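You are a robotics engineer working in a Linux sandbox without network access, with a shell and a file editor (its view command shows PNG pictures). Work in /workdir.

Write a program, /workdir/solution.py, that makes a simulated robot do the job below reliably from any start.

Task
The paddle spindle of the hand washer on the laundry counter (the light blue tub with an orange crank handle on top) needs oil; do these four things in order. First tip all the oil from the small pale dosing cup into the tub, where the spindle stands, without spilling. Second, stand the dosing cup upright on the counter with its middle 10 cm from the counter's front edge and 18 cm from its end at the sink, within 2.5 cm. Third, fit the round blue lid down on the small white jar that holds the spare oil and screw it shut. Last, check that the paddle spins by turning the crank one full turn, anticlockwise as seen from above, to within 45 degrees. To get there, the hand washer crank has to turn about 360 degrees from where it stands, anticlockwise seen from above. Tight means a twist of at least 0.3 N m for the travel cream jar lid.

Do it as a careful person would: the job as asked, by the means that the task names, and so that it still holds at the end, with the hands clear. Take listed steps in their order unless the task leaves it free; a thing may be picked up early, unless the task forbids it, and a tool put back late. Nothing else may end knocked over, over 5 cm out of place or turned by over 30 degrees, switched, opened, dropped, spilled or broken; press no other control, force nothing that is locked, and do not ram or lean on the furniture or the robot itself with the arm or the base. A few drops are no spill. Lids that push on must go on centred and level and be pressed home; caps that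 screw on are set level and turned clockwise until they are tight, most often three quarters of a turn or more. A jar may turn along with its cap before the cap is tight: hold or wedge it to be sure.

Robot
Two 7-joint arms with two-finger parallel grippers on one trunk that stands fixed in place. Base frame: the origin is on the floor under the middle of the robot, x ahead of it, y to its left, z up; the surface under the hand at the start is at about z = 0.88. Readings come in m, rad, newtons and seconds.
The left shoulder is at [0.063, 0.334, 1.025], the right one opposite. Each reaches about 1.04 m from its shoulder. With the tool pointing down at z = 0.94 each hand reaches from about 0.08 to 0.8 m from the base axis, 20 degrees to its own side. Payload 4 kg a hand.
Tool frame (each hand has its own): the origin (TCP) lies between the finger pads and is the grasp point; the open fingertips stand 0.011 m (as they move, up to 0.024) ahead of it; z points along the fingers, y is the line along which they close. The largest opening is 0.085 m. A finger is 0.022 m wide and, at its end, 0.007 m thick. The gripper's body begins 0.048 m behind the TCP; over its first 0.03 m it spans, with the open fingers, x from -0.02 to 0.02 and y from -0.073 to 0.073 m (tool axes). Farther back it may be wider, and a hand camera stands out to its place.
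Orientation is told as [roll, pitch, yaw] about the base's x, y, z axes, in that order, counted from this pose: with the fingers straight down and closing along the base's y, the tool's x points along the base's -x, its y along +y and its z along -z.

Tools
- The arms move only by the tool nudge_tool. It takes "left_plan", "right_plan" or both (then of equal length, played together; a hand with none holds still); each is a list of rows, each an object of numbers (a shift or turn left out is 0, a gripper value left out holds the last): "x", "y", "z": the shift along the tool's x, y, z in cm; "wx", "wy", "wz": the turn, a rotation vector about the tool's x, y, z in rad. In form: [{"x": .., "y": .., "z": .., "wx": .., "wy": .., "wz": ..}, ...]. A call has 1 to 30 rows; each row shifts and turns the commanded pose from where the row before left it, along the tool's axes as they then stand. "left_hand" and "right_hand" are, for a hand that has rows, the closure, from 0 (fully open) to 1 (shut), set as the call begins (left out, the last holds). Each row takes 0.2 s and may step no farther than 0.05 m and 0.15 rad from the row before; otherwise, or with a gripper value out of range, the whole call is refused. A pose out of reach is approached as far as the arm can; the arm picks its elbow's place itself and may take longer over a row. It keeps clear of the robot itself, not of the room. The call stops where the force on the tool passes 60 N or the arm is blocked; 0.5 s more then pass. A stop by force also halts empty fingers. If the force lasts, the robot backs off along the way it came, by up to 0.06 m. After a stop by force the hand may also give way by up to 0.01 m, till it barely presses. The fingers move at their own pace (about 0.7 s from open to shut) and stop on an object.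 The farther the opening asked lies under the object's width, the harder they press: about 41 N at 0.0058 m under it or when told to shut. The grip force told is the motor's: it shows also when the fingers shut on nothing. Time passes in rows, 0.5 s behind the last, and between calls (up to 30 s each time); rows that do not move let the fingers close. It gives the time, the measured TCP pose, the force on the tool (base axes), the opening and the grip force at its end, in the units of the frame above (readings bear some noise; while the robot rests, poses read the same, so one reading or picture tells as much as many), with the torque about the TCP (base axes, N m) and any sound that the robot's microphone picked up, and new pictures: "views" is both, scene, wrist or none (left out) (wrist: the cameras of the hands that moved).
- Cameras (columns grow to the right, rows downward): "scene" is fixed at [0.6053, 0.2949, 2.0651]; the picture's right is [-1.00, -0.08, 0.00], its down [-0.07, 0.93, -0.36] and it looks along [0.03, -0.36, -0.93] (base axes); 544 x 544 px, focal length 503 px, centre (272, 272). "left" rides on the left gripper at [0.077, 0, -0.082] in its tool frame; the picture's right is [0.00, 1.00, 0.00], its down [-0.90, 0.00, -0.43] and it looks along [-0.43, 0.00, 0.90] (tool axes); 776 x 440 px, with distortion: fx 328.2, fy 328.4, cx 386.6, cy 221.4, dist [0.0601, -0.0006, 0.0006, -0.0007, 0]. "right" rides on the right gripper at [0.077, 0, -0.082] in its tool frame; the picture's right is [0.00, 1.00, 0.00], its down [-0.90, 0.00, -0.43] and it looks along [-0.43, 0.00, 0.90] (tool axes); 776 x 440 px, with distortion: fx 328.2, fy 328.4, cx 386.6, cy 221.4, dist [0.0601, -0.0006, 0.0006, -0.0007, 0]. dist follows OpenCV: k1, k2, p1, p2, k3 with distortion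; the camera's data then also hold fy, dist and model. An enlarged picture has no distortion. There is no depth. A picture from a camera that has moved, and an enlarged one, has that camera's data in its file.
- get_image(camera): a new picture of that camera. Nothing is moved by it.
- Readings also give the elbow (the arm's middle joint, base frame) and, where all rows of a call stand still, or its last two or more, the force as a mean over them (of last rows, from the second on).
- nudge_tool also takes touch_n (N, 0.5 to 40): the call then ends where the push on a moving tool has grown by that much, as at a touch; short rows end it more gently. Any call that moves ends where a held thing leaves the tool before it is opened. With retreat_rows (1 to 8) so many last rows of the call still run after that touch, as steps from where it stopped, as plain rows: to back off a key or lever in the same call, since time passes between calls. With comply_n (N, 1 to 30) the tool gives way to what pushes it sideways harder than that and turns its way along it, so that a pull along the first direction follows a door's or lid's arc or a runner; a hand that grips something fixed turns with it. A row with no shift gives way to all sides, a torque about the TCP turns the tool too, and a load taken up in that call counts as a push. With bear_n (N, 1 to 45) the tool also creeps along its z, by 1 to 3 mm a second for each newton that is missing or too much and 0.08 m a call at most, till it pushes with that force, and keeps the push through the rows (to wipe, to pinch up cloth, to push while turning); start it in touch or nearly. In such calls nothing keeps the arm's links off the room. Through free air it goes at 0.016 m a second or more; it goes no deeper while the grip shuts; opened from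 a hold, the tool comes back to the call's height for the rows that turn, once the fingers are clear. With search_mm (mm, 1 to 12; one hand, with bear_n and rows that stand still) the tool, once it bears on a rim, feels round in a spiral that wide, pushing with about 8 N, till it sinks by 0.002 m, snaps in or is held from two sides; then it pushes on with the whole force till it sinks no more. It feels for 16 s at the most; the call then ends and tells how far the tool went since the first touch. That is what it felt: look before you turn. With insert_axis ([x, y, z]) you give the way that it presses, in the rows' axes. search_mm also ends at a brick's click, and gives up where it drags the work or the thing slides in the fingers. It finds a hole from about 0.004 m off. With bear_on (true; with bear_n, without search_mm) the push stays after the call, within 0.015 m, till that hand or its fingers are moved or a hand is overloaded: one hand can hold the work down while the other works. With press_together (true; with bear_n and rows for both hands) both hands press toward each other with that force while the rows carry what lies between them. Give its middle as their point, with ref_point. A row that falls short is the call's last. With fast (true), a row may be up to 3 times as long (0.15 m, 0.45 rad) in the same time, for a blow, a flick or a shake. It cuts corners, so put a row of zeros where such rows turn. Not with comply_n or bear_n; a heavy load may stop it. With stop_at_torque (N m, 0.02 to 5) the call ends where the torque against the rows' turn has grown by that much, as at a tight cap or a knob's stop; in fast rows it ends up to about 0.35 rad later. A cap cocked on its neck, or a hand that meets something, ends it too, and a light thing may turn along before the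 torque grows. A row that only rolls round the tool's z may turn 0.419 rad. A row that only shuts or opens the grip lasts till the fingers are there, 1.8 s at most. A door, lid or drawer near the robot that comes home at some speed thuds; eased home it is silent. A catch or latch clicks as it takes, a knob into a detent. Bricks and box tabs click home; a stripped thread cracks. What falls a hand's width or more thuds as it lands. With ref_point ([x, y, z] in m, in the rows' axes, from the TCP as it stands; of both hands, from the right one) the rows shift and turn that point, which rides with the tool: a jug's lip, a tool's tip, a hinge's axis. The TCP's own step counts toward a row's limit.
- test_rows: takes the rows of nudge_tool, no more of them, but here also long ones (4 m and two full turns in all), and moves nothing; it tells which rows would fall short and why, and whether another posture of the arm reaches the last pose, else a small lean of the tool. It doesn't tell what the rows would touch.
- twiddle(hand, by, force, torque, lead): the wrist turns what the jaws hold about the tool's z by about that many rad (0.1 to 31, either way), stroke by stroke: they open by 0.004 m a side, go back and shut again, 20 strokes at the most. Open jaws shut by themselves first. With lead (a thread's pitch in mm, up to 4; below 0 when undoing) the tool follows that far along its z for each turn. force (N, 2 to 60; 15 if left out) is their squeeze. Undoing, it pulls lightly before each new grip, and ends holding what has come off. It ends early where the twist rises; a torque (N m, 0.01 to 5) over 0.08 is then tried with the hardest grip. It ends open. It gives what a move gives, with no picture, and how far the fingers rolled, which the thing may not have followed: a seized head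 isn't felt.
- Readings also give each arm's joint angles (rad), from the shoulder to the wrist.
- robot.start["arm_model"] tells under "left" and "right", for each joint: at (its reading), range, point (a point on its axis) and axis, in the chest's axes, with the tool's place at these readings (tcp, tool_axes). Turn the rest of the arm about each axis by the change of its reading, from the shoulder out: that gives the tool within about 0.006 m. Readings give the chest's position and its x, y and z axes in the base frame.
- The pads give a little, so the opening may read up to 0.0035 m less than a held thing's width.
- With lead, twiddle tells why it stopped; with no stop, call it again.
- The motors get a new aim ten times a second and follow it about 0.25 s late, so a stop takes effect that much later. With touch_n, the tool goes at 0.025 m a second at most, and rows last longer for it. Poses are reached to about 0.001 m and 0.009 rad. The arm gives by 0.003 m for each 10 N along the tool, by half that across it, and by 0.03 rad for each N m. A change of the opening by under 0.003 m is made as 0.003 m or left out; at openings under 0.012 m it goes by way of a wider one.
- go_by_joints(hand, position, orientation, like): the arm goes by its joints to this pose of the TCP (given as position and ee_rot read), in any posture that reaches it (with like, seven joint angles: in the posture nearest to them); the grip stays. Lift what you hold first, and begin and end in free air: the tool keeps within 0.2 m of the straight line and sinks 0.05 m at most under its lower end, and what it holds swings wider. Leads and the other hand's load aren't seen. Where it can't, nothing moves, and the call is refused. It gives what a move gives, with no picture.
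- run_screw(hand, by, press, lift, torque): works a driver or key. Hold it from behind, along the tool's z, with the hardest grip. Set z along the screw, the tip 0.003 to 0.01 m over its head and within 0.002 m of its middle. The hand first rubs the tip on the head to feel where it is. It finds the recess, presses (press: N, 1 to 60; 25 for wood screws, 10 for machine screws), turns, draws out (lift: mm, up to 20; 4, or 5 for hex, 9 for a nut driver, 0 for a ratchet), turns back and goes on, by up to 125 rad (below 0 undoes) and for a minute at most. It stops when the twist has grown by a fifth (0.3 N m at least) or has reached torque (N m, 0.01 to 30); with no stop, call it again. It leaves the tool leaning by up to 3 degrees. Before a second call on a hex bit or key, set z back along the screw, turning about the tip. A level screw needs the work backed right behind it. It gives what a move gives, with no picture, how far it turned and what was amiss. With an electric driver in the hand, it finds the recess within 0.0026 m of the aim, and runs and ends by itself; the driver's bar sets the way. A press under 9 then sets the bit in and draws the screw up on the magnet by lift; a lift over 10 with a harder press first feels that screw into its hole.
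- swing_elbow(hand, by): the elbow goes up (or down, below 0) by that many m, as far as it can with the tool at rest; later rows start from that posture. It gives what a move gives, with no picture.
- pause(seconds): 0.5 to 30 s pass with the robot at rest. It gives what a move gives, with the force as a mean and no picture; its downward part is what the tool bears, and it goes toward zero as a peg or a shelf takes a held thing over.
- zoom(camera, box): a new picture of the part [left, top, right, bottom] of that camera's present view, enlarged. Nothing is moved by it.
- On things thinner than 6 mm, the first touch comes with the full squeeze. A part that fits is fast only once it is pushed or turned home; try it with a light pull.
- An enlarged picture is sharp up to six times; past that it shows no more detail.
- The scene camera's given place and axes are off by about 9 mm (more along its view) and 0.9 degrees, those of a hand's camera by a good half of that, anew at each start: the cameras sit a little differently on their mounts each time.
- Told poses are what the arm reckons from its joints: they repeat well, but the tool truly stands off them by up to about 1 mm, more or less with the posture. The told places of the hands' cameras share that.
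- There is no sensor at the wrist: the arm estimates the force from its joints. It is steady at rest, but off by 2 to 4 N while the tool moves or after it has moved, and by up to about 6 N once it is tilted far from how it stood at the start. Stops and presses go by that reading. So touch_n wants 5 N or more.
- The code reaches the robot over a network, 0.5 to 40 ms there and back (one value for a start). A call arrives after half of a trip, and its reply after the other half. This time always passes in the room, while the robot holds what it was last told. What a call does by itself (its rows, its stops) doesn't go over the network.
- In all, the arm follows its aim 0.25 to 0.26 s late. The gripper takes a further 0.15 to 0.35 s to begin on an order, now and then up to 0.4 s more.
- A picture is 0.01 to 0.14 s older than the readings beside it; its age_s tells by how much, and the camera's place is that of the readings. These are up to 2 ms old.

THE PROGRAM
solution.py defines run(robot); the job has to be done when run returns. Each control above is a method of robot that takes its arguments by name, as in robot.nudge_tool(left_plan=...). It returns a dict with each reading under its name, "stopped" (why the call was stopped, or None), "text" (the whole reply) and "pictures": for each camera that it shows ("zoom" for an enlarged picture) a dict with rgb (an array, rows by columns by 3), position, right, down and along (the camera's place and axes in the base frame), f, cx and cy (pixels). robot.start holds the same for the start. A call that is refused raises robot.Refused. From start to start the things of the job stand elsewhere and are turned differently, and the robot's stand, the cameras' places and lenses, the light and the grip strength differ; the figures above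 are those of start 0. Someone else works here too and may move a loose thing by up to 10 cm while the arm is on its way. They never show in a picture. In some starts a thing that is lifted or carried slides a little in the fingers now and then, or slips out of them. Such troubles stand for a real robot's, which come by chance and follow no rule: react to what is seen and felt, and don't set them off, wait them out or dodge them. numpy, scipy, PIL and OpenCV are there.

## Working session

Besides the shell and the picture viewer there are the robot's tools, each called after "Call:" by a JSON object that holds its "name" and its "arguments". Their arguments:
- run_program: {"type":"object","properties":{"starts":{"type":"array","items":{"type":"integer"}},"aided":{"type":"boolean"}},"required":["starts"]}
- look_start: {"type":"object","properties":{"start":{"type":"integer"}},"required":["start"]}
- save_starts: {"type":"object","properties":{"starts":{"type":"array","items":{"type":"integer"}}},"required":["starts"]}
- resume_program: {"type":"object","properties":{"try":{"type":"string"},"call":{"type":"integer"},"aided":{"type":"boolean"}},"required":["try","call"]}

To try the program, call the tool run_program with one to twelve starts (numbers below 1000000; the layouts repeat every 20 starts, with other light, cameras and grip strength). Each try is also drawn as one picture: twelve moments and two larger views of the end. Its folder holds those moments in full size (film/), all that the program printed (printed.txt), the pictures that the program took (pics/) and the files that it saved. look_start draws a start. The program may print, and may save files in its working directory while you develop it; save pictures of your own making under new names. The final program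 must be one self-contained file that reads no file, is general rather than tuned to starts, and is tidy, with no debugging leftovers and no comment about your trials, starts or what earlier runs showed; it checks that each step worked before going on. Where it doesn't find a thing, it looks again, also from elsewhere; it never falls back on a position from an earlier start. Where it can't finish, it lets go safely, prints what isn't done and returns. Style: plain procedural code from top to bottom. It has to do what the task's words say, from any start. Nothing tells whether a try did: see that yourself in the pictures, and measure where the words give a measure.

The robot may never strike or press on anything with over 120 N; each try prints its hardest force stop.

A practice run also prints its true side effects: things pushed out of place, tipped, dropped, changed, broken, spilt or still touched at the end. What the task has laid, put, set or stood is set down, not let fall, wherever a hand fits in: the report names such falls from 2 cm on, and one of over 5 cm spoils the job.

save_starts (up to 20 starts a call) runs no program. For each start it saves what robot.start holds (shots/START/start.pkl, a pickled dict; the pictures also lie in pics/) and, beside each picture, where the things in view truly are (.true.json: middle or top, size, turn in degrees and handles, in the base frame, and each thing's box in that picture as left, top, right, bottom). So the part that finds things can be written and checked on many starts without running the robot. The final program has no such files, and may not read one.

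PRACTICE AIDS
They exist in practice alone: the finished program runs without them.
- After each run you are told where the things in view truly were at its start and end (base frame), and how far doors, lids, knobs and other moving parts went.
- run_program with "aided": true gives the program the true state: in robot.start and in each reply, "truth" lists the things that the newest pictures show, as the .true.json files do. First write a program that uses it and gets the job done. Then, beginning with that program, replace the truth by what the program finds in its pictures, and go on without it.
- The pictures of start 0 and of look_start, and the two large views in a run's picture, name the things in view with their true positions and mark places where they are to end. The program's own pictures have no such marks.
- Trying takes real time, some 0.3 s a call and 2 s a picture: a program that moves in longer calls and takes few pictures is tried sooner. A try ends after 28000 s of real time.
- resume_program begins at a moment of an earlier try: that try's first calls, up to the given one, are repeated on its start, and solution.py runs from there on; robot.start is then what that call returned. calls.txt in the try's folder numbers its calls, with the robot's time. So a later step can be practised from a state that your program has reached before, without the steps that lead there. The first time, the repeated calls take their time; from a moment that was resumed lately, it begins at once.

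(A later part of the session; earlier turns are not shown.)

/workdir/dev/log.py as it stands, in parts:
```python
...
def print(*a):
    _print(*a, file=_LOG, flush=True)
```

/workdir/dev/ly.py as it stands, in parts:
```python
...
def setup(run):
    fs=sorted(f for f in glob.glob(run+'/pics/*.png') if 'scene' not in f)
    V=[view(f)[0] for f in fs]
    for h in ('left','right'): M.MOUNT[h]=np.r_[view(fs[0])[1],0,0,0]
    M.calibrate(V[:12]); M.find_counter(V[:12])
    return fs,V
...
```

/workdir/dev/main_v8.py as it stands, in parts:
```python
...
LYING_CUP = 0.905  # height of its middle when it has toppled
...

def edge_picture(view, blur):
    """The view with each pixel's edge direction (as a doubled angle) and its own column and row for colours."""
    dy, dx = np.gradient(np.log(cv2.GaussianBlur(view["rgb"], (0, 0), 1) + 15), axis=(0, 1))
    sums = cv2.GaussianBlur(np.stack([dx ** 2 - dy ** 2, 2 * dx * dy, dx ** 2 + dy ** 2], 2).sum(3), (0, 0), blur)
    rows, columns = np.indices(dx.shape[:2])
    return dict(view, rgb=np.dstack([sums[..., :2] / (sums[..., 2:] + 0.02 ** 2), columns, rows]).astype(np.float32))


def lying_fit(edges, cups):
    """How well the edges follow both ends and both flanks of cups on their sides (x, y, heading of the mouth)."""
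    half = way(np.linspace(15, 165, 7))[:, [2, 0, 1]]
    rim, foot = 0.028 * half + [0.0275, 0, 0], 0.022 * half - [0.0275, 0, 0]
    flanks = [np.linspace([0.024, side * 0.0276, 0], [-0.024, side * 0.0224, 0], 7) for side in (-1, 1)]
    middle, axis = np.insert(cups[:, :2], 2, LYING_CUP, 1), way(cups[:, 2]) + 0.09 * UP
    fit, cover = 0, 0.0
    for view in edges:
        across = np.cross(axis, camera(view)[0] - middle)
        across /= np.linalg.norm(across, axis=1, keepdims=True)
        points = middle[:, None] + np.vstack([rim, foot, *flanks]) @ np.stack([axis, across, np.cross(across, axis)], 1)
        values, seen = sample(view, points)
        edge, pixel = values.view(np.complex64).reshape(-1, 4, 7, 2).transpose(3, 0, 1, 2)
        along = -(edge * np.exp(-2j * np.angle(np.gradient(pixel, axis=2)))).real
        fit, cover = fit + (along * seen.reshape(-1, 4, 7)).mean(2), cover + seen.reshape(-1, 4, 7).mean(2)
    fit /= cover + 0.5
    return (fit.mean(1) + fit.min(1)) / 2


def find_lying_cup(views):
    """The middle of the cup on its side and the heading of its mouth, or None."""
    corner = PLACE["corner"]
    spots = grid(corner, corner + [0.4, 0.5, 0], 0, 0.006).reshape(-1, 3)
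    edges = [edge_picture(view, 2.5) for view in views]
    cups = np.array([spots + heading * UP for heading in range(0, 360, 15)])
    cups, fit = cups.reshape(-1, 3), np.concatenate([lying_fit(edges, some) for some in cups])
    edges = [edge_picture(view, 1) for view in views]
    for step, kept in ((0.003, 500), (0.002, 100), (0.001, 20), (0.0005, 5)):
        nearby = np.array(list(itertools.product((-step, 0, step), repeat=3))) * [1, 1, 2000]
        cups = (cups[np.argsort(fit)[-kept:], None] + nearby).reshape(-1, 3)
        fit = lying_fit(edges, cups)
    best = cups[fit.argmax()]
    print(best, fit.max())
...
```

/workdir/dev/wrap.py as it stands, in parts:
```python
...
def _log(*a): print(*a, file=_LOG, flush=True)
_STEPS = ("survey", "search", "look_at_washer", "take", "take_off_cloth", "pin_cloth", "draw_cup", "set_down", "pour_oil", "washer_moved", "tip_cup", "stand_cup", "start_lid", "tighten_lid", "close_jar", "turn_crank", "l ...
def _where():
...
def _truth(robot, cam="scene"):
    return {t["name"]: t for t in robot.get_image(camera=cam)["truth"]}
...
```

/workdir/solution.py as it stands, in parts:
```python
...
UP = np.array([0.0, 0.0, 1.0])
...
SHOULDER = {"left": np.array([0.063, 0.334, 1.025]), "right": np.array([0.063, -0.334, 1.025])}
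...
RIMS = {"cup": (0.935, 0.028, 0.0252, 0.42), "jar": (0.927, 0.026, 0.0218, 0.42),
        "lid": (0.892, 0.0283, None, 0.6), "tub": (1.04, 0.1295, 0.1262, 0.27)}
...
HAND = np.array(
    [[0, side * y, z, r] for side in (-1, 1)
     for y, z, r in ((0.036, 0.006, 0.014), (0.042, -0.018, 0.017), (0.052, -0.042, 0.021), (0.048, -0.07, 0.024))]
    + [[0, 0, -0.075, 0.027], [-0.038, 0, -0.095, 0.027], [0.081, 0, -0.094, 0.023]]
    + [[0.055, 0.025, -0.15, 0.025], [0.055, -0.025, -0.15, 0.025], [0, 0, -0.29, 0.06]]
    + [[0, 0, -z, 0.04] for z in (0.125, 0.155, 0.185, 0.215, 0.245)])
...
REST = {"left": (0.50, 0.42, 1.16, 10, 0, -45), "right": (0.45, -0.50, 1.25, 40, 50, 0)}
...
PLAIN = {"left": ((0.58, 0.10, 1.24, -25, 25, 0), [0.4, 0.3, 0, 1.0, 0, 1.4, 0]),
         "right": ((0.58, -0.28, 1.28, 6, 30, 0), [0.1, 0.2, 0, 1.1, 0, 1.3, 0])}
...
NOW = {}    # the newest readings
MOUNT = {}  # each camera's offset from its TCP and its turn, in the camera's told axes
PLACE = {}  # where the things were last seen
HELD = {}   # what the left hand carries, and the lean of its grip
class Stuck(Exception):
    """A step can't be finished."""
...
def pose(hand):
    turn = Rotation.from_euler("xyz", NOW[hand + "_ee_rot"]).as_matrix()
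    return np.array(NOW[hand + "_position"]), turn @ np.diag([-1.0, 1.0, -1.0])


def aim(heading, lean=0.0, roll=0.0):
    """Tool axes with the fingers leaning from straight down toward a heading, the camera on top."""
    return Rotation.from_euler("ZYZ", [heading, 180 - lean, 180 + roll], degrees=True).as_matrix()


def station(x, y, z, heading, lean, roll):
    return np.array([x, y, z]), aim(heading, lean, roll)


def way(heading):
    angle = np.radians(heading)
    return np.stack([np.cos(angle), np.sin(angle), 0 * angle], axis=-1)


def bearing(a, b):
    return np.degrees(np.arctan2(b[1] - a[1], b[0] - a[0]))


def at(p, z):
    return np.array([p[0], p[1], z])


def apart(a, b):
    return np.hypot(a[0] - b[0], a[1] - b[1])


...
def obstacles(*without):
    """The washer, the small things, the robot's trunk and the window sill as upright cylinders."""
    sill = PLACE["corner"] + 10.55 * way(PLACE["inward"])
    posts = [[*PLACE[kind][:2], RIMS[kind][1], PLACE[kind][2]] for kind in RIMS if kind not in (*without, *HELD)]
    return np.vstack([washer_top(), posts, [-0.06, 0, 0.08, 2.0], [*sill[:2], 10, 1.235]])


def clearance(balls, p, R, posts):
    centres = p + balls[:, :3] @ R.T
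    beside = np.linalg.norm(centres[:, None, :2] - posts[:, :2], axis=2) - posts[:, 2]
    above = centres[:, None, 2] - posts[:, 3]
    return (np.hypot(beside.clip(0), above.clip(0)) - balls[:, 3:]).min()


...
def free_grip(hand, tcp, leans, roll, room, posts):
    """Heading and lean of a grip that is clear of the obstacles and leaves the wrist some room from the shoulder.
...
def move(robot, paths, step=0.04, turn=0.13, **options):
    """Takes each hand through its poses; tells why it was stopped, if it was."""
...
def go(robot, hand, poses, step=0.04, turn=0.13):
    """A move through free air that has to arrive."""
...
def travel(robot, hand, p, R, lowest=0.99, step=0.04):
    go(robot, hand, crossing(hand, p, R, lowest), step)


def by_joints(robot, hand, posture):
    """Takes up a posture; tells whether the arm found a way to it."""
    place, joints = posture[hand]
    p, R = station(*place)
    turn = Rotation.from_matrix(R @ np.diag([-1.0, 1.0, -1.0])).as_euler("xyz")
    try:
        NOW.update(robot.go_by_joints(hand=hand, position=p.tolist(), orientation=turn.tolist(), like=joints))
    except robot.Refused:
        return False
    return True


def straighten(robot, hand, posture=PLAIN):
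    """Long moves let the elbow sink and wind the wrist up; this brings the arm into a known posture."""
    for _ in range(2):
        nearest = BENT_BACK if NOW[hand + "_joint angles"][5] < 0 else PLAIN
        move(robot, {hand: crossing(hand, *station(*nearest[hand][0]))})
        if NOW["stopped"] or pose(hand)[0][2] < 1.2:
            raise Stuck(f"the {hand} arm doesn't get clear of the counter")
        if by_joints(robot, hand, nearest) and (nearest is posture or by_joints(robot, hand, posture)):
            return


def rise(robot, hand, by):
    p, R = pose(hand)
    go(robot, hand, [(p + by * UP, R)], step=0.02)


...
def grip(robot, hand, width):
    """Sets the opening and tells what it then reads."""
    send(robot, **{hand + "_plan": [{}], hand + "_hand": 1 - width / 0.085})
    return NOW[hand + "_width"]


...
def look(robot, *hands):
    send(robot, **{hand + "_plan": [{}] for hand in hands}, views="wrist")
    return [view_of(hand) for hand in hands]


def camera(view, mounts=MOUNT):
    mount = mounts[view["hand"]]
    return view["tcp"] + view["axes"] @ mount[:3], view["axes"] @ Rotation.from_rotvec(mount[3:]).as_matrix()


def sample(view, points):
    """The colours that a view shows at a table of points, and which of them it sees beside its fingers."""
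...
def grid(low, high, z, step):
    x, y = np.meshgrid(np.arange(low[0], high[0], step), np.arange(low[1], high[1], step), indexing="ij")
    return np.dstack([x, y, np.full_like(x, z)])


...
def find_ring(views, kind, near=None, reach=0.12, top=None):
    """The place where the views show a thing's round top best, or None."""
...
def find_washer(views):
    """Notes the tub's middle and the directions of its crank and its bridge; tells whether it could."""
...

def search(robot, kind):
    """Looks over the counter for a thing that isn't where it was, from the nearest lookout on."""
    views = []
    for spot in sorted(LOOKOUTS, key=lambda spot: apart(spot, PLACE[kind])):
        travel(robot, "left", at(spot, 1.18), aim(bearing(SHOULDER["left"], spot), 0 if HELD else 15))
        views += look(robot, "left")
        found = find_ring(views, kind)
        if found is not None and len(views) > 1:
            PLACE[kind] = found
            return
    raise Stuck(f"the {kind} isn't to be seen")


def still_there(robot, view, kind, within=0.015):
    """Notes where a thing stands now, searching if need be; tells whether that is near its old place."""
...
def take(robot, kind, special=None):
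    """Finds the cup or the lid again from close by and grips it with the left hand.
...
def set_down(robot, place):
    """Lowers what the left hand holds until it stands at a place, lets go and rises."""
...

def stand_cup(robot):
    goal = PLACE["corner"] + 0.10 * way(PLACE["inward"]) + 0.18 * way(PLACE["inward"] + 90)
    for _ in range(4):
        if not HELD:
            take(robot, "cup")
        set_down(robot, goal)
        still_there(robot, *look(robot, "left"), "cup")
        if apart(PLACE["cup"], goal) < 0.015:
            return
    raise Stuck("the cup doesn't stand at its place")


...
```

```bash
cd /workdir; python3 - <<'E'
s=open('dev/main_v8.py').read()
a=s.index('def edge_picture'); b=s.index('def search(robot')
s=s[:a]+'''def edge_picture(view, blur):
    """The view with, in place of each pixel's colour, its edge direction (as a doubled angle), column and row."""
    dy, dx = np.gradient(np.log(cv2.GaussianBlur(view["rgb"], (0, 0), 0.7) + 15), axis=(0, 1))
    sums = cv2.GaussianBlur(np.stack([dx ** 2 - dy ** 2, 2 * dx * dy, dx ** 2 + dy ** 2], 2).sum(3), (0, 0), blur)
    rows, columns = np.indices(dx.shape[:2])
    return dict(view, rgb=np.dstack([sums[..., :2] / (sums[..., 2:] + 0.04 ** 2), columns, rows]).astype(np.float32))


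def lying_fit(edges, cups):
    """How well the edges follow the ends, marks and flanks of cups on their sides (x, y, heading of the mouth)."""
    bow = way(np.linspace(30, 150, 5))[:, [2, 0, 1]]
    bows = [(0.025 + 0.109 * s) * bow + [s, 0, 0] for s in (-0.027, -0.0113, -0.0004, 0.0095, 0.0275)]
    flanks = [np.linspace([-0.022, side * 0.0226, 0], [0.022, side * 0.0274, 0], 5) for side in (-1, 1)]
    middle, axis = np.insert(cups[:, :2], 2, LYING_CUP, 1), way(cups[:, 2]) + 0.09 * UP
    fit, cover = 0, 0.0
    for view in edges:
        across = np.cross(axis, camera(view)[0] - middle)
        across /= np.linalg.norm(across, axis=1, keepdims=True)
        frame = np.stack([axis, across, np.cross(across, axis)], 1)
        values, seen = sample(view, middle[:, None] + np.vstack(bows + flanks) @ frame)
        edge, pixel = np.moveaxis(values.view(np.complex64).reshape(-1, 7, 5, 2), -1, 0)
        along, seen = -(edge * np.exp(-2j * np.angle(np.gradient(pixel, axis=2)))).real, seen.reshape(edge.shape)
        fit, cover = fit + (along * seen).mean(2), cover + seen.mean(2)
    fit /= cover + 0.5
    return (fit.mean(1) + fit.min(1)) / 2


def find_lying_cup(views):
    """The middle of the cup on its side and the heading of its mouth, or None."""
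    spots = grid(PLACE["corner"], PLACE["corner"] + [0.4, 0.5, 0], 0, 0.005).reshape(-1, 3)
    edges = [edge_picture(view, 2.5) for view in views]
    cups = [spots + heading * UP for heading in range(0, 360, 15)]
    cups, fit = np.vstack(cups), np.concatenate([lying_fit(edges, some) for some in cups])
    edges = [edge_picture(view, 1) for view in views]
    for step, kept in ((0.002, 500), (0.0015, 100), (0.001, 20), (0.0005, 5)):
        nearby = np.array(list(itertools.product((-step, 0, step), repeat=3))) * [1, 1, 2500]
        cups = (cups[np.argsort(fit)[-kept:], None] + nearby).reshape(-1, 3)
        fit = lying_fit(edges, cups)
    best = cups[fit.argmax()]
    print(best, fit.max())
    return (at(best, LYING_CUP), best[2]) if fit.max() > 0.3 else None


'''+s[b:]
s=s.replace('''def stand_cup(robot):
    goal = PLACE["corner"] + 0.10 * way(PLACE["inward"]) + 0.18 * way(PLACE["inward"] + 90)
    for _ in range(4):
        if not HELD:
            take(robot, "cup")
        set_down(robot, goal)
        still_there(robot, *look(robot, "left"), "cup")
        if apart(PLACE["cup"], goal) < 0.015:
            return
''','''def right_cup(robot, goal):
    """Looks for the cup on its side; the right hand takes it across its middle and stands it up at the goal."""
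    travel(robot, "left", *station(*REST["left"]))
    straighten(robot, "right")
    views = []
    for shift, heading in (((0, 0.13), 40), ((0.03, 0), 10), ((0, -0.1), -20)):
        travel(robot, "right", at(goal[:2] + shift, 1.15), aim(heading, 25))
        views += look(robot, "right")
    found = find_lying_cup(views)
    if found is None:
        raise Stuck("the cup isn't to be seen")
    middle, mouth = found
    grasp, R = middle + 0.005 * way(mouth), aim(mouth + 180, 35, 180)
    if clearance(HAND, grasp, R, obstacles("cup")) < 0:
        raise Stuck("the cup has toppled where no hand fits round it")
    rise(robot, "right", 0.1)
    if not by_joints(robot, "right", {"right": ((*grasp[:2], 1.25, mouth + 180, 35, 180), PLAIN["right"][1])}):
        raise Stuck("the toppled cup is out of reach")
    go(robot, "right", [(grasp + 0.06 * UP, R)], step=0.02)
    met = move(robot, {"right": [(grasp, R)]}, step=0.005, touch_n=8)
    held = not met and abs(grip(robot, "right", 0) - 0.054) < 0.008
    go(robot, "right", [(at(grasp, 1.25), R)], step=0.02)
    heading, lean = free_grip("right", at(goal, 0.915), (50,), 0, 0.28, obstacles("cup"))
    if held and by_joints(robot, "right", {"right": ((*goal[:2], 1.25, heading, lean, 0), PLAIN["right"][1])}):
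        go(robot, "right", [(at(goal, 0.94), aim(heading, lean))], step=0.02)
        move(robot, {"right": [(at(goal, 0.9), aim(heading, lean))]}, step=0.002, touch_n=5)
        PLACE["cup"] = at(goal, RIMS["cup"][0])
    grip(robot, "right", 0.085)
    rise(robot, "right", 0.08)
    straighten(robot, "right")
    go(robot, "right", [station(*REST["right"])])


def stand_cup(robot):
    goal = PLACE["corner"] + 0.10 * way(PLACE["inward"]) + 0.18 * way(PLACE["inward"] + 90)
    for _ in range(4):
        try:
            if not HELD:
                take(robot, "cup")
            set_down(robot, goal)
            still_there(robot, *look(robot, "left"), "cup")
            if apart(PLACE["cup"], goal) < 0.015:
                return
        except Lost:
            right_cup(robot, goal)
''')
open('dev/main_v8.py','w').write(s)
E
python3 dev/ly.py | head -12
cat > dev/exp_right.py <<'E'


def experiment(robot):
    NOW.update(robot.start)
    MOUNT.update(left=np.array([-0.00619, -0.03704, -0.10418, -0.00206, -0.00766, -0.00229]), right=np.array([0.00083, -0.03696, -0.10453, -0.00627, -0.00074, -0.0066]))
    PLACE.update(cup=np.array([0.33, -0.19, 0.935]), jar=np.array([0.286, 0.26, 0.927]), lid=np.array([0.53, 0.06, 0.892]),
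                 tub=np.array([0.609, -0.236, 1.04]), crank=190.0, bridge=10.0, corner=np.array([0.23, -0.37, 0]), inward=0.0)
    grip(robot, "left", 0.085)
    right_cup(robot, np.array([0.33, -0.19, 0]))
    print(_truth(robot).get("dosing cup"))
E
sed -i 's/"stand_cup", "start_lid"/"right_cup", "stand_cup", "start_lid"/' dev/wrap.py
cat dev/main_v8.py dev/wrap.py dev/exp_right.py > solution.py
```

```text
{'left': [-0.00619, -0.03704, -0.10418, -0.00206, -0.00766, -0.00229], 'right': [0.00083, -0.03696, -0.10453, -0.00627, -0.00074, -0.0066]} {'corner': array([ 0.23, -0.37,  0.  ]), 'inward': np.float64(0.0)}
[  0.4375  -0.3235 277.5   ] 0.44183356
['060_right', '061_left', '063_left'] (array([ 0.4375, -0.3235,  0.905 ]), np.float64(277.5)) 7.479562282562256
[  0.437  -0.325 275.   ] 0.19062352
['063_left', '066_left', '068_left'] None 7.930679082870483
[  0.4375  -0.324  277.5   ] 0.44376764
['061_left', '063_left'] (array([ 0.4375, -0.324 ,  0.905 ]), np.float64(277.5)) 5.496964693069458
[ 0.345 -0.36  50.   ] 0.16478208
[ 0.345 -0.36  50.   ] 0.16478208
no lying cup: None None
[[-3.05433, 3.05433], [-2.19911, 2.19911], [-3.05433, 3.05433], [0.03491, 2.53073], [-3.05433, 3.05433], [-2.04204, 2.04204], [-3.05433, 3.05433]]
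```

Call:
{"name": "resume_program", "arguments": {"try": "086_start242", "call": 37, "aided": true}}

```text
start 242: the program ran to its end; ended at 118 s after 10 calls; force stops 0; side effects: dose cup tipped; picture: runs/092_start242/film.png
truly, at the start (base frame, m): dosing cup middle [0.27, 0.146, 0.908], turned -26.0 degrees; hand washer middle [0.609, -0.236, 0.98], turned -80.0 degrees; laundry counter top [0.378, 0.38, 0.88], turned -90.0 degrees; travel cream jar middle [0.286, 0.26, 0.903], turned -67.0 degrees; hand washer crank middle [0.583, -0.241, 1.028], turned to -0.0 degrees (shut 0.0, open 360.0); blue sock middle [0.378, 0.085, 0.883], its own corners [[0.427, 0.161, 0.883], [0.369, 0.184, 0.883], [0.3, 0.018, 0.883], [0.356, -0.029, 0.883]], 100% lying open; scouring sponge middle [0.35, -0.32, 0.896]; travel cream jar lid middle [0.53, 0.06, 0.886], turned 90.0 degrees; red sock middle [0.486, 0.304, 0.883], its own corners [[0.507, 0.392, 0.883], [0.444, 0.394, 0.883], [0.436, 0.215, 0.883], [0.505, 0.189, 0.883]], 100% lying open; laundry soap bar middle [0.61, 0.17, 0.893], turned 90.0 degrees
truly, at the end (base frame, m): dosing cup middle [0.325, -0.129, 0.905], turned -176.0 degrees; hand washer middle [0.609, -0.236, 0.98], turned -80.0 degrees; laundry counter top [0.378, 0.38, 0.88], turned -90.0 degrees; travel cream jar middle [0.286, 0.26, 0.903], turned -67.0 degrees; hand washer crank middle [0.583, -0.241, 1.028], turned to -0.0 degrees (shut 0.0, open 360.0); scouring sponge middle [0.35, -0.32, 0.896]; canvas shoe middle [0.65, 0.48, 0.943], turned 98.0 degrees; red sock middle [0.486, 0.304, 0.883], its own corners [[0.507, 0.392, 0.883], [0.444, 0.394, 0.883], [0.436, 0.215, 0.883], [0.505, 0.189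, 0.883]], 100% lying open; green flannel middle [0.387, 0.553, 0.883], its own corners [[0.524, 0.411, 0.886], [0.531, 0.671, 0.888], [0.267, 0.685, 0.883], [0.259, 0.425, 0.883]], 100% lying open; laundry soap bar middle [0.61, 0.17, 0.893], turned 90.0 degrees; scrubbing brush middle [0.73, 0.167, 0.922], turned 95.0 degrees; travel cream jar lid middle [0.53, 0.06, 0.886], turned 90.0 degrees
truly, parts that move: hand washer crank turns from 0 (shut) to 360 (open) degrees: -0 at the start, -0 to -0 on the way, -0 at the end; tap spout turns from 0 (shut) to 60 (open) degrees: 0 at the start, 0 to 0 on the way, 0 at the end; mould remover spray trigger turns from 0 (shut) to 20 (open) degrees: -0 at the start, -0 to -0 on the way, -0 at the end
[  0.6135  -0.306  148.75  ] 0.21097791
CRASH <run_path>.Stuck: the cup isn't to be seen
```

```bash
cd /workdir; cp dev/main.py solution.py; grep "right_cup\|MOVED\|Error\|Stuck" runs/092_start242/log.txt | cut -c1-210
```

```text
   MOVED dosing cup [0.329, -0.188, 0.932] -> [0.327, -0.154, 0.913] 53
2 right_cup:810 l t98.5 [0.5001, 0.4206, 1.1583] q [-0.2,0.3,0.0,1.1,-0.0,1.7,-0.7] F [1.0, -1.9, -3.1] M [0.15, 0.26, 0.09] w 0.0853 0.1 {left: 27} 
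   MOVED dosing cup [0.327, -0.154, 0.913] -> [0.325, -0.129, 0.905] 85
5 right_cup:814 r t111.8 [0.33, -0.0598, 1.1506] q [0.4,-0.2,-0.3,1.7,-0.0,1.1,-0.0] F [-1.1, -0.2, 1.9] M [0.05, 0.01, 0.02] w 0.0853 0.0 {right: 14} 
6 right_cup:815 r t112.5 [0.3297, -0.0599, 1.1503] q [0.4,-0.2,-0.3,1.7,-0.0,1.1,-0.0] F [-1.1, -0.5, 1.8] M [0.12, 0.0, 0.02] w 0.0853 0.0 {right: 1, views: wrist} 
7 right_cup:814 r t114.6 [0.3602, -0.19, 1.1504] q [0.2,-0.3,-0.3,1.8,0.1,1.2,-0.3] F [-0.9, -0.5, 1.3] M [0.1, 0.09, 0.08] w 0.0853 0.0 {right: 8} 
8 right_cup:815 r t115.3 [0.3603, -0.1897, 1.1504] q [0.2,-0.3,-0.3,1.8,0.1,1.2,-0.3] F [-0.9, -0.4, 1.4] M [0.08, 0.09, 0.04] w 0.0853 0.1 {right: 1, views: wrist} 
9 right_cup:814 r t117.5 [0.3304, -0.2902, 1.1498] q [0.0,-0.4,-0.3,1.9,0.2,1.3,-0.7] F [-1.6, 0.8, 1.0] M [0.0, -0.01, -0.05] w 0.0853 0.1 {right: 8} 
10 right_cup:815 r t118.2 [0.3304, -0.2901, 1.1496] q [0.0,-0.4,-0.3,1.9,0.2,1.3,-0.7] F [-1.6, 0.8, 1.0] M [-0.05, -0.01, -0.05] w 0.0853 0.0 {right: 1, views: wrist} 
    right_cup(robot, np.array([0.33, -0.19, 0]))
  File "solution.py", line 818, in right_cup
    raise Stuck("the cup isn't to be seen")
<run_path>.Stuck: the cup isn't to be seen
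```

```bash
cd /workdir; head -3 runs/092_start242/log.txt | cut -c1-220; ls runs/092_start242/pics; python3 - <<'E'
from PIL import Image
import glob
fs=sorted(glob.glob('runs/092_start242/pics/*right.png'))[-3:]
W=Image.new('RGB',(1552,880))
for i,f in enumerate(fs): W.paste(Image.open(f).convert('RGB'),((i%2)*776,(i//2)*440))
W.resize((1164,660)).save('dev/lying_views.png')
E
```

```text
1 experiment:1103 l t92.6 [0.3304, -0.19, 0.9283] q [0.1,0.9,-1.1,2.0,-0.1,-0.1,1.1] F [1.2, -0.6, 0.8] M [0.07, 0.06, -0.13] w 0.0853 0.0 {left: 1, left_hand: 0.0} 
   MOVED dosing cup [0.329, -0.188, 0.932] -> [0.327, -0.154, 0.913] 53
2 right_cup:810 l t98.5 [0.5001, 0.4206, 1.1583] q [-0.2,0.3,0.0,1.1,-0.0,1.7,-0.7] F [1.0, -1.9, -3.1] M [0.15, 0.26, 0.09] w 0.0853 0.1 {left: 27} 
060_right.json
060_right.png
063_right.json
063_right.png
065_right.json
065_right.png
```

View /workdir/dev/lying_views.png

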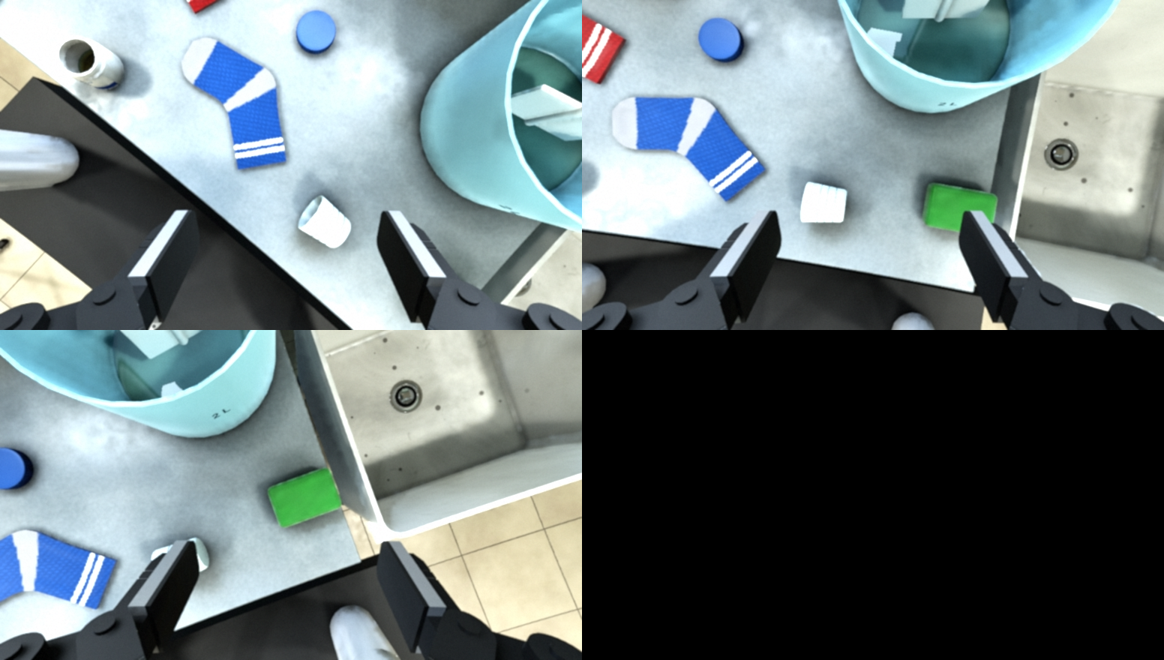

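```bash
cd /workdir; python3 - <<'E'
s=open('dev/main_v8.py').read()
a=s.index('def edge_picture'); b=s.index('def search(robot')
s=s[:a]+'''def lying_outline(margin):
    """Both ends and both flanks of the cup, grown by a margin: along its axis, across it and toward the camera."""
    bow, length = way(np.linspace(25, 155, 6))[:, [2, 0, 1]], 0.0275 + margin
    return np.vstack([0.028 * bow + [length, 0, 0], 0.022 * bow - [length, 0, 0]] + [
        np.linspace([0.022, 0.0274 + margin, 0], [-0.022, 0.0226 + margin, 0], 6) * [1, side, 1] for side in (-1, 1)])


def lying_fit(views, cups, margin):
    """How well cups on their sides (x, y, heading of the mouth) stand out pale from what lies round them."""
    middle, axis = np.insert(cups[:, :2], 2, LYING_CUP, 1), way(cups[:, 2]) + 0.09 * UP
    outlines = np.vstack([lying_outline(-margin), lying_outline(margin)])
    fit, cover = 0, 0.5
    for view in views:
        across = np.cross(axis, camera(view)[0] - middle)
        across /= np.linalg.norm(across, axis=1, keepdims=True)
        rgb, seen = sample(view, middle[:, None] + outlines @ np.stack([axis, across, np.cross(across, axis)], 1))
        pale, seen = np.log(rgb.min(2) + 20).reshape(-1, 2, 4, 6), seen.reshape(-1, 2, 4, 6).all(1)
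        step = pale[:, 0] - pale[:, 1]
        fit, cover = fit + (seen * step / (abs(step) + 0.15)).mean(2), cover + seen.mean(2)
    return ((fit / cover).mean(1) + (fit / cover).min(1)) / 2


def find_lying_cup(views):
    """The middle of the cup on its side and the heading of its mouth, or None."""
    spots = grid(PLACE["corner"], PLACE["corner"] + [0.4, 0.45, 0], 0, 0.005).reshape(-1, 3)
    cups = [spots + heading * UP for heading in range(0, 360, 15)]
    cups, fit = np.vstack(cups), np.concatenate([lying_fit(views, some, 0.004) for some in cups])
    for step, kept in ((0.002, 500), (0.0015, 200), (0.001, 50), (0.0005, 5)):
        nearby = np.array(list(itertools.product((-step, 0, step), repeat=3))) * [1, 1, 2500]
        cups = (cups[np.argsort(fit)[-kept:], None] + nearby).reshape(-1, 3)
        fit = lying_fit(views, cups, 0.0015)
    best = cups[fit.argmax()]
    print(best, fit.max())
    return (at(best, LYING_CUP), best[2]) if fit.max() > 0.3 else None


'''+s[b:]
open('dev/main_v8.py','w').write(s)
E
cat >> dev/ly.py <<'E'
    W=[view(f)[0] for f in sorted(glob.glob('/workdir/runs/092_start242/pics/*right.png'))]
    print('092', M.find_lying_cup(W), M.lying_fit(W, np.array([[.325,-.129,h] for h in range(0,360,30)]),0.0015).round(2))
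E
python3 dev/ly.py | tail -12
```

```text
[  0.4355  -0.3255 282.5   ] 0.38817547890112586
['060_right', '061_left', '063_left'] (array([ 0.4355, -0.3255,  0.905 ]), np.float64(282.5)) 7.586698293685913
[  0.4355  -0.3245 278.75  ] 0.33154749582920756
['063_left', '066_left', '068_left'] (array([ 0.4355, -0.3245,  0.905 ]), np.float64(278.75)) 7.322946071624756
[  0.4355  -0.3255 282.5   ] 0.2978540502488613
['061_left', '063_left'] None 6.305604934692383
[ 0.59   -0.3085 31.25  ] 0.21601203296865734
[ 0.59   -0.3085 31.25  ] 0.21601203296865734
no lying cup: None None
[[-3.05433, 3.05433], [-2.19911, 2.19911], [-3.05433, 3.05433], [0.03491, 2.53073], [-3.05433, 3.05433], [-2.04204, 2.04204], [-3.05433, 3.05433]]
[ 0.3275 -0.128  93.75  ] 0.49207931756973267
092 (array([ 0.3275, -0.128 ,  0.905 ]), np.float64(93.75)) [-0.03 -0.08  0.04  0.29  0.07  0.03  0.03 -0.04 -0.01  0.13  0.06 -0.  ]
```

```bash
cd /workdir; python3 - <<'E'
s=open('dev/main_v8.py').read()
s=s.replace('''    spots = grid(PLACE["corner"], PLACE["corner"] + [0.4, 0.45, 0], 0, 0.005).reshape(-1, 3)
''','''    spots = grid(PLACE["corner"], PLACE["corner"] + [0.4, 0.45, 0], 0, 0.005).reshape(-1, 3)
    spots = spots[(apart(spots.T, PLACE["tub"]) > 0.12) & (apart(spots.T, PLACE["jar"]) > 0.04)]
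''')
a=s.index('def right_cup'); b=s.index('def stand_cup')
s=s[:a]+'''def stand_up_cup(robot, goal):
    """Looks for the cup on its side; the right hand takes it across its middle and stands it up at the goal."""
    travel(robot, "left", *station(*REST["left"]))
    straighten(robot, "right")
    views = []
    for shift, heading in (((0, 0.13), 40), ((0, 0), 10), ((0, -0.06), -20)):
        travel(robot, "right", at(goal[:2] + shift, 1.15), aim(heading, 25))
        views += look(robot, "right")
    middle, mouth = find_lying_cup(views)
    grasp, lying = middle + 0.005 * way(mouth), (mouth + 180, 35, 180)
    upright = (*free_grip("right", at(goal, 0.915), (50,), 0, 0.28, obstacles("cup")), 0)
    if clearance(HAND, grasp, aim(*lying), obstacles("cup")) < 0:
        raise Stuck("the cup has toppled where no hand fits round it")
    rise(robot, "right", 0.1)
    if not by_joints(robot, "right", (*at(grasp, 1.25), *lying), PLAIN["right"][1]):
        raise Stuck("the cup has toppled out of reach")
    go(robot, "right", [(grasp + 0.06 * UP, aim(*lying))], step=0.02)
    met = move(robot, {"right": [(grasp, aim(*lying))]}, step=0.005, touch_n=8)
    if not met and abs(grip(robot, "right", 0) - 0.054) < 0.008:
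        rise(robot, "right", 1.25 - LYING_CUP)
        by_joints(robot, "right", (*at(goal, 1.25), *upright), PLAIN["right"][1])
        p, R = pose("right")
        go(robot, "right", [(at(p, 0.94), R)], step=0.02)
        move(robot, {"right": [(at(p, 0.895), R)]}, step=0.002, touch_n=5)
        PLACE["cup"] = at(p, RIMS["cup"][0])
    grip(robot, "right", 0.085)
    rise(robot, "right", 0.2)
    straighten(robot, "right")
    go(robot, "right", [station(*REST["right"])])


'''+s[b:]
s=s.replace("right_cup(robot, goal)","stand_up_cup(robot, goal)")
s=s.replace('''    """The middle of the cup on its side and the heading of its mouth, or None."""''','''    """The middle of the cup on its side and the heading of its mouth."""''')
s=s.replace('''    best = cups[fit.argmax()]
    print(best, fit.max())
    return (at(best, LYING_CUP), best[2]) if fit.max() > 0.3 else None
''','''    print(cups[fit.argmax()], fit.max())
    if fit.max() < 0.25:
        raise Stuck("the cup isn't to be seen")
    return at(cups[fit.argmax()], LYING_CUP), cups[fit.argmax(), 2]
''')
s=s.replace('''def by_joints(robot, hand, posture):
    """Takes up a posture; tells whether the arm found a way to it."""
    place, joints = posture[hand]
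''','''def by_joints(robot, hand, place, joints):
    """Takes up a posture; tells whether the arm found a way to it."""
''')
s=s.replace('''        if by_joints(robot, hand, nearest) and (nearest is posture or by_joints(robot, hand, posture)):''','''        if by_joints(robot, hand, *nearest[hand]) and (nearest is posture or by_joints(robot, hand, *posture[hand])):''')
open('dev/main_v8.py','w').write(s)
E
sed -i 's/"right_cup"/"stand_up_cup"/' dev/wrap.py
cat > dev/head.py <<'E'
from ly import *
fs,V=setup(sys.argv[1])
for k in ('cup','jar','lid'): M.PLACE[k]=M.find_ring(V[:12],k)
M.find_washer(V[:12])
r=lambda d:{k:np.round(v,5).tolist() for k,v in d.items()}
print("\nM0, P0 =",r(M.MOUNT),",",r(M.PLACE))
E
cat > dev/exp_cycle.py <<'E'


def experiment(robot):
    NOW.update(robot.start)
    MOUNT.update({k: np.array(v) for k, v in M0.items()})
    PLACE.update({k: np.array(v) if isinstance(v, list) else v for k, v in P0.items()})
    goal = PLACE["corner"] + [0.1, 0.18, 0]
    PLACE["cup"] = at(goal, 0.935)
    travel(robot, "left", *station(*REST["left"]))
    def cup():
        t = _truth(robot).get("dosing cup") or _truth(robot, "right").get("dosing cup")
        return t and (t["centre"], t["tilt"], t["yaw"])
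    for dx, dy, mouth in CASES:
        now = cup()
        if now and now[1] > 10:
            print("not upright", now); break
        here = np.array(now[0]) if now else goal
        up = (*free_grip("right", at(here, 0.915), (50,), 0, 0.28, obstacles("cup")), 0)
        by_joints(robot, "right", (*at(here, 1.25), *up), PLAIN["right"][1])
        go(robot, "right", [(at(here, 0.915), aim(*up))], step=0.02)
        grip(robot, "right", 0)
        rise(robot, "right", 0.34)
        spot, lying = goal + [dx, dy, 0], (mouth + 180, 35, 180)
        if not by_joints(robot, "right", (*at(spot, 1.25), *lying), PLAIN["right"][1]):
            print("refused", mouth)
        p, R = pose("right")
        go(robot, "right", [(at(p, 0.925), R)], step=0.02)
        move(robot, {"right": [(at(p, 0.895), R)]}, step=0.002, touch_n=5)
        grip(robot, "right", 0.085)
        rise(robot, "right", 0.3)
        straighten(robot, "right")
        go(robot, "right", [station(*REST["right"])])
        print("CASE", dx, dy, mouth, "laid", cup())
        stand_up_cup(robot, goal)
        print("   then", cup())
E
cd dev; python3 head.py /workdir/runs/086_start243 > h243.py; cat h243.py; cd ..; sed -n 36,44p runs/086_start243/calls.txt | tr '\n' ';'
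(cat dev/main_v8.py dev/wrap.py dev/h243.py; echo "CASES = [(0.02,-0.02,-90),(0.0,0.05,90),(0.0,0.0,180),(0.0,0.08,0),(0.03,0.05,135),(0.0,0.03,-135),(0.02,0.1,45),(-0.02,0.02,-45)]"; cat dev/exp_cycle.py) > solution.py
```

```text
M0, P0 = {'left': [-0.00474, -0.0348, -0.10741, -0.00196, 0.00022, -0.0034], 'right': [-0.00377, -0.03166, -0.10931, -0.0005, 0.00401, 0.00672]} , {'corner': [0.27618, -0.36999, -0.0], 'inward': -0.5, 'cup': [0.31, -0.06, 0.935], 'jar': [0.352, 0.26, 0.927], 'lid': [0.58, 0.058, 0.892], 'tub': [0.642, -0.23, 1.04], 'crank': 353.0, 'bridge': 171.0}
36 84.0 s nudge_tool;37 88.7 s nudge_tool;38 91.8 s nudge_tool;39 93.1 s nudge_tool;40 94.8 s nudge_tool;41 95.5 s nudge_tool;42 99.2 s nudge_tool;43 101.4 s go_by_joints;44 102.1 s nudge_tool;
```

Call:
{"name": "resume_program", "arguments": {"try": "086_start243", "call": 41, "aided": true}}

```text
start 243: the program ran to its end; ended at 210 s after 40 calls; force stops 0; side effects: dose cup tipped; picture: runs/093_start243/film.png
truly, at the start (base frame, m): dosing cup middle [0.309, -0.059, 0.908], turned 78.0 degrees; hand washer middle [0.635, -0.228, 0.98], turned 83.0 degrees; laundry counter top [0.428, 0.38, 0.88], turned -90.0 degrees; travel cream jar middle [0.352, 0.262, 0.903], turned -123.0 degrees; hand washer crank middle [0.662, -0.231, 1.028], turned to -0.0 degrees (shut 0.0, open 360.0); blue sock middle [0.428, 0.085, 0.883], its own corners [[0.478, 0.161, 0.883], [0.419, 0.184, 0.883], [0.35, 0.018, 0.883], [0.406, -0.029, 0.883]], 100% lying open; scouring sponge middle [0.4, -0.32, 0.896]; travel cream jar lid middle [0.58, 0.06, 0.886], turned 90.0 degrees
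truly, at the end (base frame, m): dosing cup middle [0.393, -0.202, 0.905], turned 2.0 degrees; hand washer middle [0.635, -0.228, 0.98], turned 83.0 degrees; laundry counter top [0.428, 0.38, 0.88], turned -90.0 degrees; travel cream jar middle [0.352, 0.262, 0.903], turned -123.0 degrees; hand washer crank middle [0.662, -0.231, 1.028], turned to 0.0 degrees (shut 0.0, open 360.0); red sock middle [0.536, 0.304, 0.883], its own corners [[0.557, 0.392, 0.883], [0.494, 0.394, 0.883], [0.486, 0.214, 0.883], [0.555, 0.189, 0.883]], 100% lying open; green flannel middle [0.437, 0.553, 0.883], its own corners [[0.575, 0.411, 0.886], [0.581, 0.67, 0.888], [0.317, 0.684, 0.883], [0.309, 0.424, 0.883]], 100% lying open; canvas shoe middle [0.7, 0.48, 0.943], turned 98.0 degrees; tap spout middle [0.754, -0.7, 1.13], turned to 0.0 degrees (shut 0.0, open 60.0); laundry soap bar middle [0.66, 0.17, 0.893], turned 90.0 degrees; scouring sponge middle [0.4, -0.32, 0.896]; blue sock middle [0.428, 0.085, 0.883], its own corners [[0.478, 0.161, 0.883], [0.419, 0.184, 0.883], [0.35, 0.018, 0.883], [0.406, -0.029, 0.883]], 100% lying open
truly, parts that move: hand washer crank turns from 0 (shut) to 360 (open) degrees: -0 at the start, -0 to -0 on the way, 0 at the end; tap spout turns from 0 (shut) to 60 (open) degrees: 0 at the start, 0 to 0 on the way, 0 at the end; right laundry counter door turns from 0 (shut) to 100 (open) degrees: 0 at the start, 0 to 0 on the way, 0 at the end
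CASE 0.02 -0.02 -90 laid ([0.392, -0.204, 0.905], 85, 4.0)
[  0.3912  -0.205  267.5   ] 0.6046659297064731
   then ([0.393, -0.202, 0.905], 85, 2.0)
not upright ([0.393, -0.202, 0.905], 85, 2.0)
```

```bash
cd /workdir; cp dev/main.py solution.py; grep "stand_up_cup.* r \|Error\|Stuck" runs/093_start243/log.txt | grep -v "views\|{right: [0-9]*} *$" | cut -c1-190 | head -24
```

```text
26 stand_up_cup:816 r t177.1 [0.3917, -0.2095, 1.2494] q [0.1,0.0,0.3,1.3,-0.6,1.8,-1.6] F [0.7, -0.8, -1.1] M [-0.06, 0.27, 0.03] w 0.0853 0.0 {hand: right, position: [0.391, -0.21, 1.25], 
28 stand_up_cup:819 r t183.7 [0.3905, -0.2104, 0.9054] q [-0.0,0.4,0.2,2.2,-0.9,0.9,-0.7] F [-1.1, -0.5, 0.2] M [0.16, -0.14, -0.01] w 0.0853 0.0 {right: 12, touch_n: 8} 
29 stand_up_cup:820 r t185.7 [0.3905, -0.2101, 0.9059] q [-0.0,0.4,0.2,2.2,-0.9,0.9,-0.7] F [-0.3, -0.4, -0.1] M [0.17, 0.13, -0.1] w 0.0536 31.2 {right: 1, right_hand: 1.0} 
32 stand_up_cup:825 r t198.1 [0.3907, -0.209, 0.9058] q [-0.0,0.4,0.2,2.2,-0.9,0.9,-0.8] F [0.9, -0.8, 1.8] M [-0.1, 0.28, 0.17] w 0.0536 30.7 {right: 23, touch_n: 5} stopped in row 20 (righ
33 stand_up_cup:827 r t199.2 [0.3907, -0.209, 0.9058] q [-0.0,0.4,0.2,2.2,-0.9,0.9,-0.8] F [1.1, -0.9, 1.3] M [-0.07, 0.3, 0.18] w 0.0853 0.0 {right: 1, right_hand: 0.0} 
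```

```bash
cd /workdir; python3 - <<'E'
s=open('dev/main_v8.py').read()
a=s.index('    middle, mouth = find_lying_cup(views)'); b=s.index('def stand_cup')
s=s[:a]+'''    middle, mouth = find_lying_cup(views)
    outward = bearing(SHOULDER["right"], middle)
    off = np.clip((mouth - outward + 180) % 360 - 180, -170, 170)
    grasp, R = middle + 0.005 * way(mouth), aim(outward + off, -35)
    if clearance(HAND, grasp, R, obstacles("cup")) < 0:
        raise Stuck("the cup has toppled where no hand fits round it")
    path = [(at(grasp, 1.2), aim(outward + off / 2)), (at(grasp, 1.2), R), (grasp + 0.06 * UP, R)]
    go(robot, "right", path)
    if not move(robot, {"right": [(grasp, R)]}, step=0.005, touch_n=8) and abs(grip(robot, "right", 0) - 0.054) < 0.008:
        R = aim(*free_grip("right", at(goal, 0.915), (50,), 0, 0.28, obstacles("cup")))
        go(robot, "right", path[::-1], step=0.025)
        path = [(at(goal, 1.2), R), (at(goal, 0.94), R)]
        go(robot, "right", path, step=0.025)
        move(robot, {"right": [(at(goal, 0.895), R)]}, step=0.002, touch_n=5)
        PLACE["cup"] = at(goal, RIMS["cup"][0])
    grip(robot, "right", 0.085)
    go(robot, "right", path[::-1])
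    straighten(robot, "right")
    go(robot, "right", [station(*REST["right"])])


'''+s[b:]
s=s.replace('''def by_joints(robot, hand, place, joints):
    """Takes up a posture; tells whether the arm found a way to it."""
''','''def by_joints(robot, hand, posture):
    """Takes up a posture; tells whether the arm found a way to it."""
    place, joints = posture[hand]
''')
s=s.replace('''        if by_joints(robot, hand, *nearest[hand]) and (nearest is posture or by_joints(robot, hand, *posture[hand])):''','''        if by_joints(robot, hand, nearest) and (nearest is posture or by_joints(robot, hand, posture)):''')
open('dev/main_v8.py','w').write(s)
s=open('dev/exp_cycle.py').read()
a=s.index('        up = (*free_grip'); b=s.index('        straighten(robot, "right")')
s=s[:a]+'''        R = aim(*free_grip("right", at(here, 0.915), (50,), 0, 0.28, obstacles("cup")))
        straighten(robot, "right")
        go(robot, "right", [(at(here, 1.2), R), (at(here, 0.915), R)], step=0.03)
        grip(robot, "right", 0)
        spot = goal + [dx, dy, 0]
        outward = bearing(SHOULDER["right"], spot)
        off = np.clip((mouth - outward + 180) % 360 - 180, -170, 170)
        L = aim(outward + off, -35)
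        path = [(at(spot, 1.2), aim(outward + off / 2)), (at(spot, 1.2), L), (at(spot, 0.925), L)]
        go(robot, "right", [(at(here, 1.2), R)] + path)
        move(robot, {"right": [(at(spot, 0.895), L)]}, step=0.002, touch_n=5)
        grip(robot, "right", 0.085)
        go(robot, "right", path[::-1])
'''+s[b:]
open('dev/exp_cycle.py','w').write(s)
E
(cat dev/main_v8.py dev/wrap.py dev/h243.py; echo "CASES = [(0.02,-0.02,-90),(0.0,0.05,90),(0.0,0.08,0),(0.03,0.05,135),(0.0,0.03,-135),(0.02,0.1,45),(-0.02,0.02,-45),(0.0,0.0,190)]"; cat dev/exp_cycle.py) > solution.py
```

```text
(no output)
```

Call:
{"name": "resume_program", "arguments": {"try": "086_start243", "call": 41, "aided": true}}

```text
start 243: the program ran to its end; ended at 880 s after 287 calls; force stops 0; side effects: dose cup tipped; picture: runs/094_start243/film.png
truly, at the start (base frame, m): dosing cup middle [0.309, -0.059, 0.908], turned 78.0 degrees; hand washer middle [0.635, -0.228, 0.98], turned 83.0 degrees; laundry counter top [0.428, 0.38, 0.88], turned -90.0 degrees; travel cream jar middle [0.352, 0.262, 0.903], turned -123.0 degrees; hand washer crank middle [0.662, -0.231, 1.028], turned to -0.0 degrees (shut 0.0, open 360.0); blue sock middle [0.428, 0.085, 0.883], its own corners [[0.478, 0.161, 0.883], [0.419, 0.184, 0.883], [0.35, 0.018, 0.883], [0.406, -0.029, 0.883]], 100% lying open; scouring sponge middle [0.4, -0.32, 0.896]; travel cream jar lid middle [0.58, 0.06, 0.886], turned 90.0 degrees
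truly, at the end (base frame, m): dosing cup middle [0.368, -0.19, 0.905], turned -77.0 degrees; hand washer middle [0.635, -0.228, 0.98], turned 83.0 degrees; laundry counter top [0.428, 0.38, 0.88], turned -90.0 degrees; travel cream jar middle [0.352, 0.262, 0.903], turned -123.0 degrees; hand washer crank middle [0.662, -0.231, 1.028], turned to 0.0 degrees (shut 0.0, open 360.0); red sock middle [0.536, 0.304, 0.883], its own corners [[0.557, 0.392, 0.883], [0.494, 0.394, 0.883], [0.486, 0.214, 0.883], [0.555, 0.189, 0.883]], 100% lying open; green flannel middle [0.437, 0.553, 0.883], its own corners [[0.575, 0.411, 0.886], [0.581, 0.67, 0.888], [0.317, 0.684, 0.883], [0.309, 0.424, 0.883]], 100% lying open; canvas shoe middle [0.7, 0.48, 0.943], turned 98.0 degrees; tap spout middle [0.754, -0.7, 1.13], turned to 0.0 degrees (shut 0.0, open 60.0); laundry soap bar middle [0.66, 0.17, 0.893], turned 90.0 degrees; scouring sponge middle [0.4, -0.32, 0.896]; blue sock middle [0.428, 0.085, 0.883], its own corners [[0.478, 0.161, 0.883], [0.419, 0.184, 0.883], [0.35, 0.018, 0.883], [0.406, -0.029, 0.883]], 100% lying open
truly, parts that move: hand washer crank turns from 0 (shut) to 360 (open) degrees: -0 at the start, -0 to -0 on the way, 0 at the end; tap spout turns from 0 (shut) to 60 (open) degrees: 0 at the start, 0 to 0 on the way, 0 at the end
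CASE 0.02 -0.02 -90 laid ([0.389, -0.202, 0.905], 85, 4.0)
[  0.3882  -0.2035 267.5   ] 0.590195254589382
   then ([0.375, -0.189, 0.908], 0, 109.0)
CASE 0.0 0.05 90 laid ([0.371, -0.147, 0.905], 85, -174.0)
[ 0.3692 -0.147  92.5   ] 0.6065157705679872
   then ([0.376, -0.189, 0.908], 0, 97.0)
CASE 0.0 0.08 0 laid ([0.368, -0.113, 0.905], 85, 94.0)
[ 0.3672 -0.1145 -1.25  ] 0.5774149077988806
   then ([0.377, -0.189, 0.908], 0, 104.0)
CASE 0.03 0.05 135 laid ([0.411, -0.145, 0.905], 86, -131.0)
[  0.4092  -0.145  135.    ] 0.6063442663534692
   then ([0.376, -0.19, 0.908], 0, 105.0)
CASE 0.0 0.03 -135 laid ([0.382, -0.156, 0.905], 86, -41.0)
[  0.3807  -0.1565 223.75  ] 0.6164077674641328
   then ([0.376, -0.19, 0.908], 0, 105.0)
CASE 0.02 0.1 45 laid ([0.391, -0.095, 0.905], 86, 140.0)
[ 0.3897 -0.095  45.    ] 0.5855840488830033
   then ([0.376, -0.189, 0.908], 0, 104.0)
CASE -0.02 0.02 -45 laid ([0.35, -0.164, 0.905], 86, 49.0)
[  0.3497  -0.1655 313.75  ] 0.6207425679479327
   then ([0.375, -0.189, 0.908], 0, 104.0)
CASE 0.0 0.0 190 laid ([0.367, -0.191, 0.905], 85, -75.0)
[  0.3657  -0.1915 188.75  ] 0.6566706975301106
   then ([0.368, -0.19, 0.905], 86, -77.0)
```

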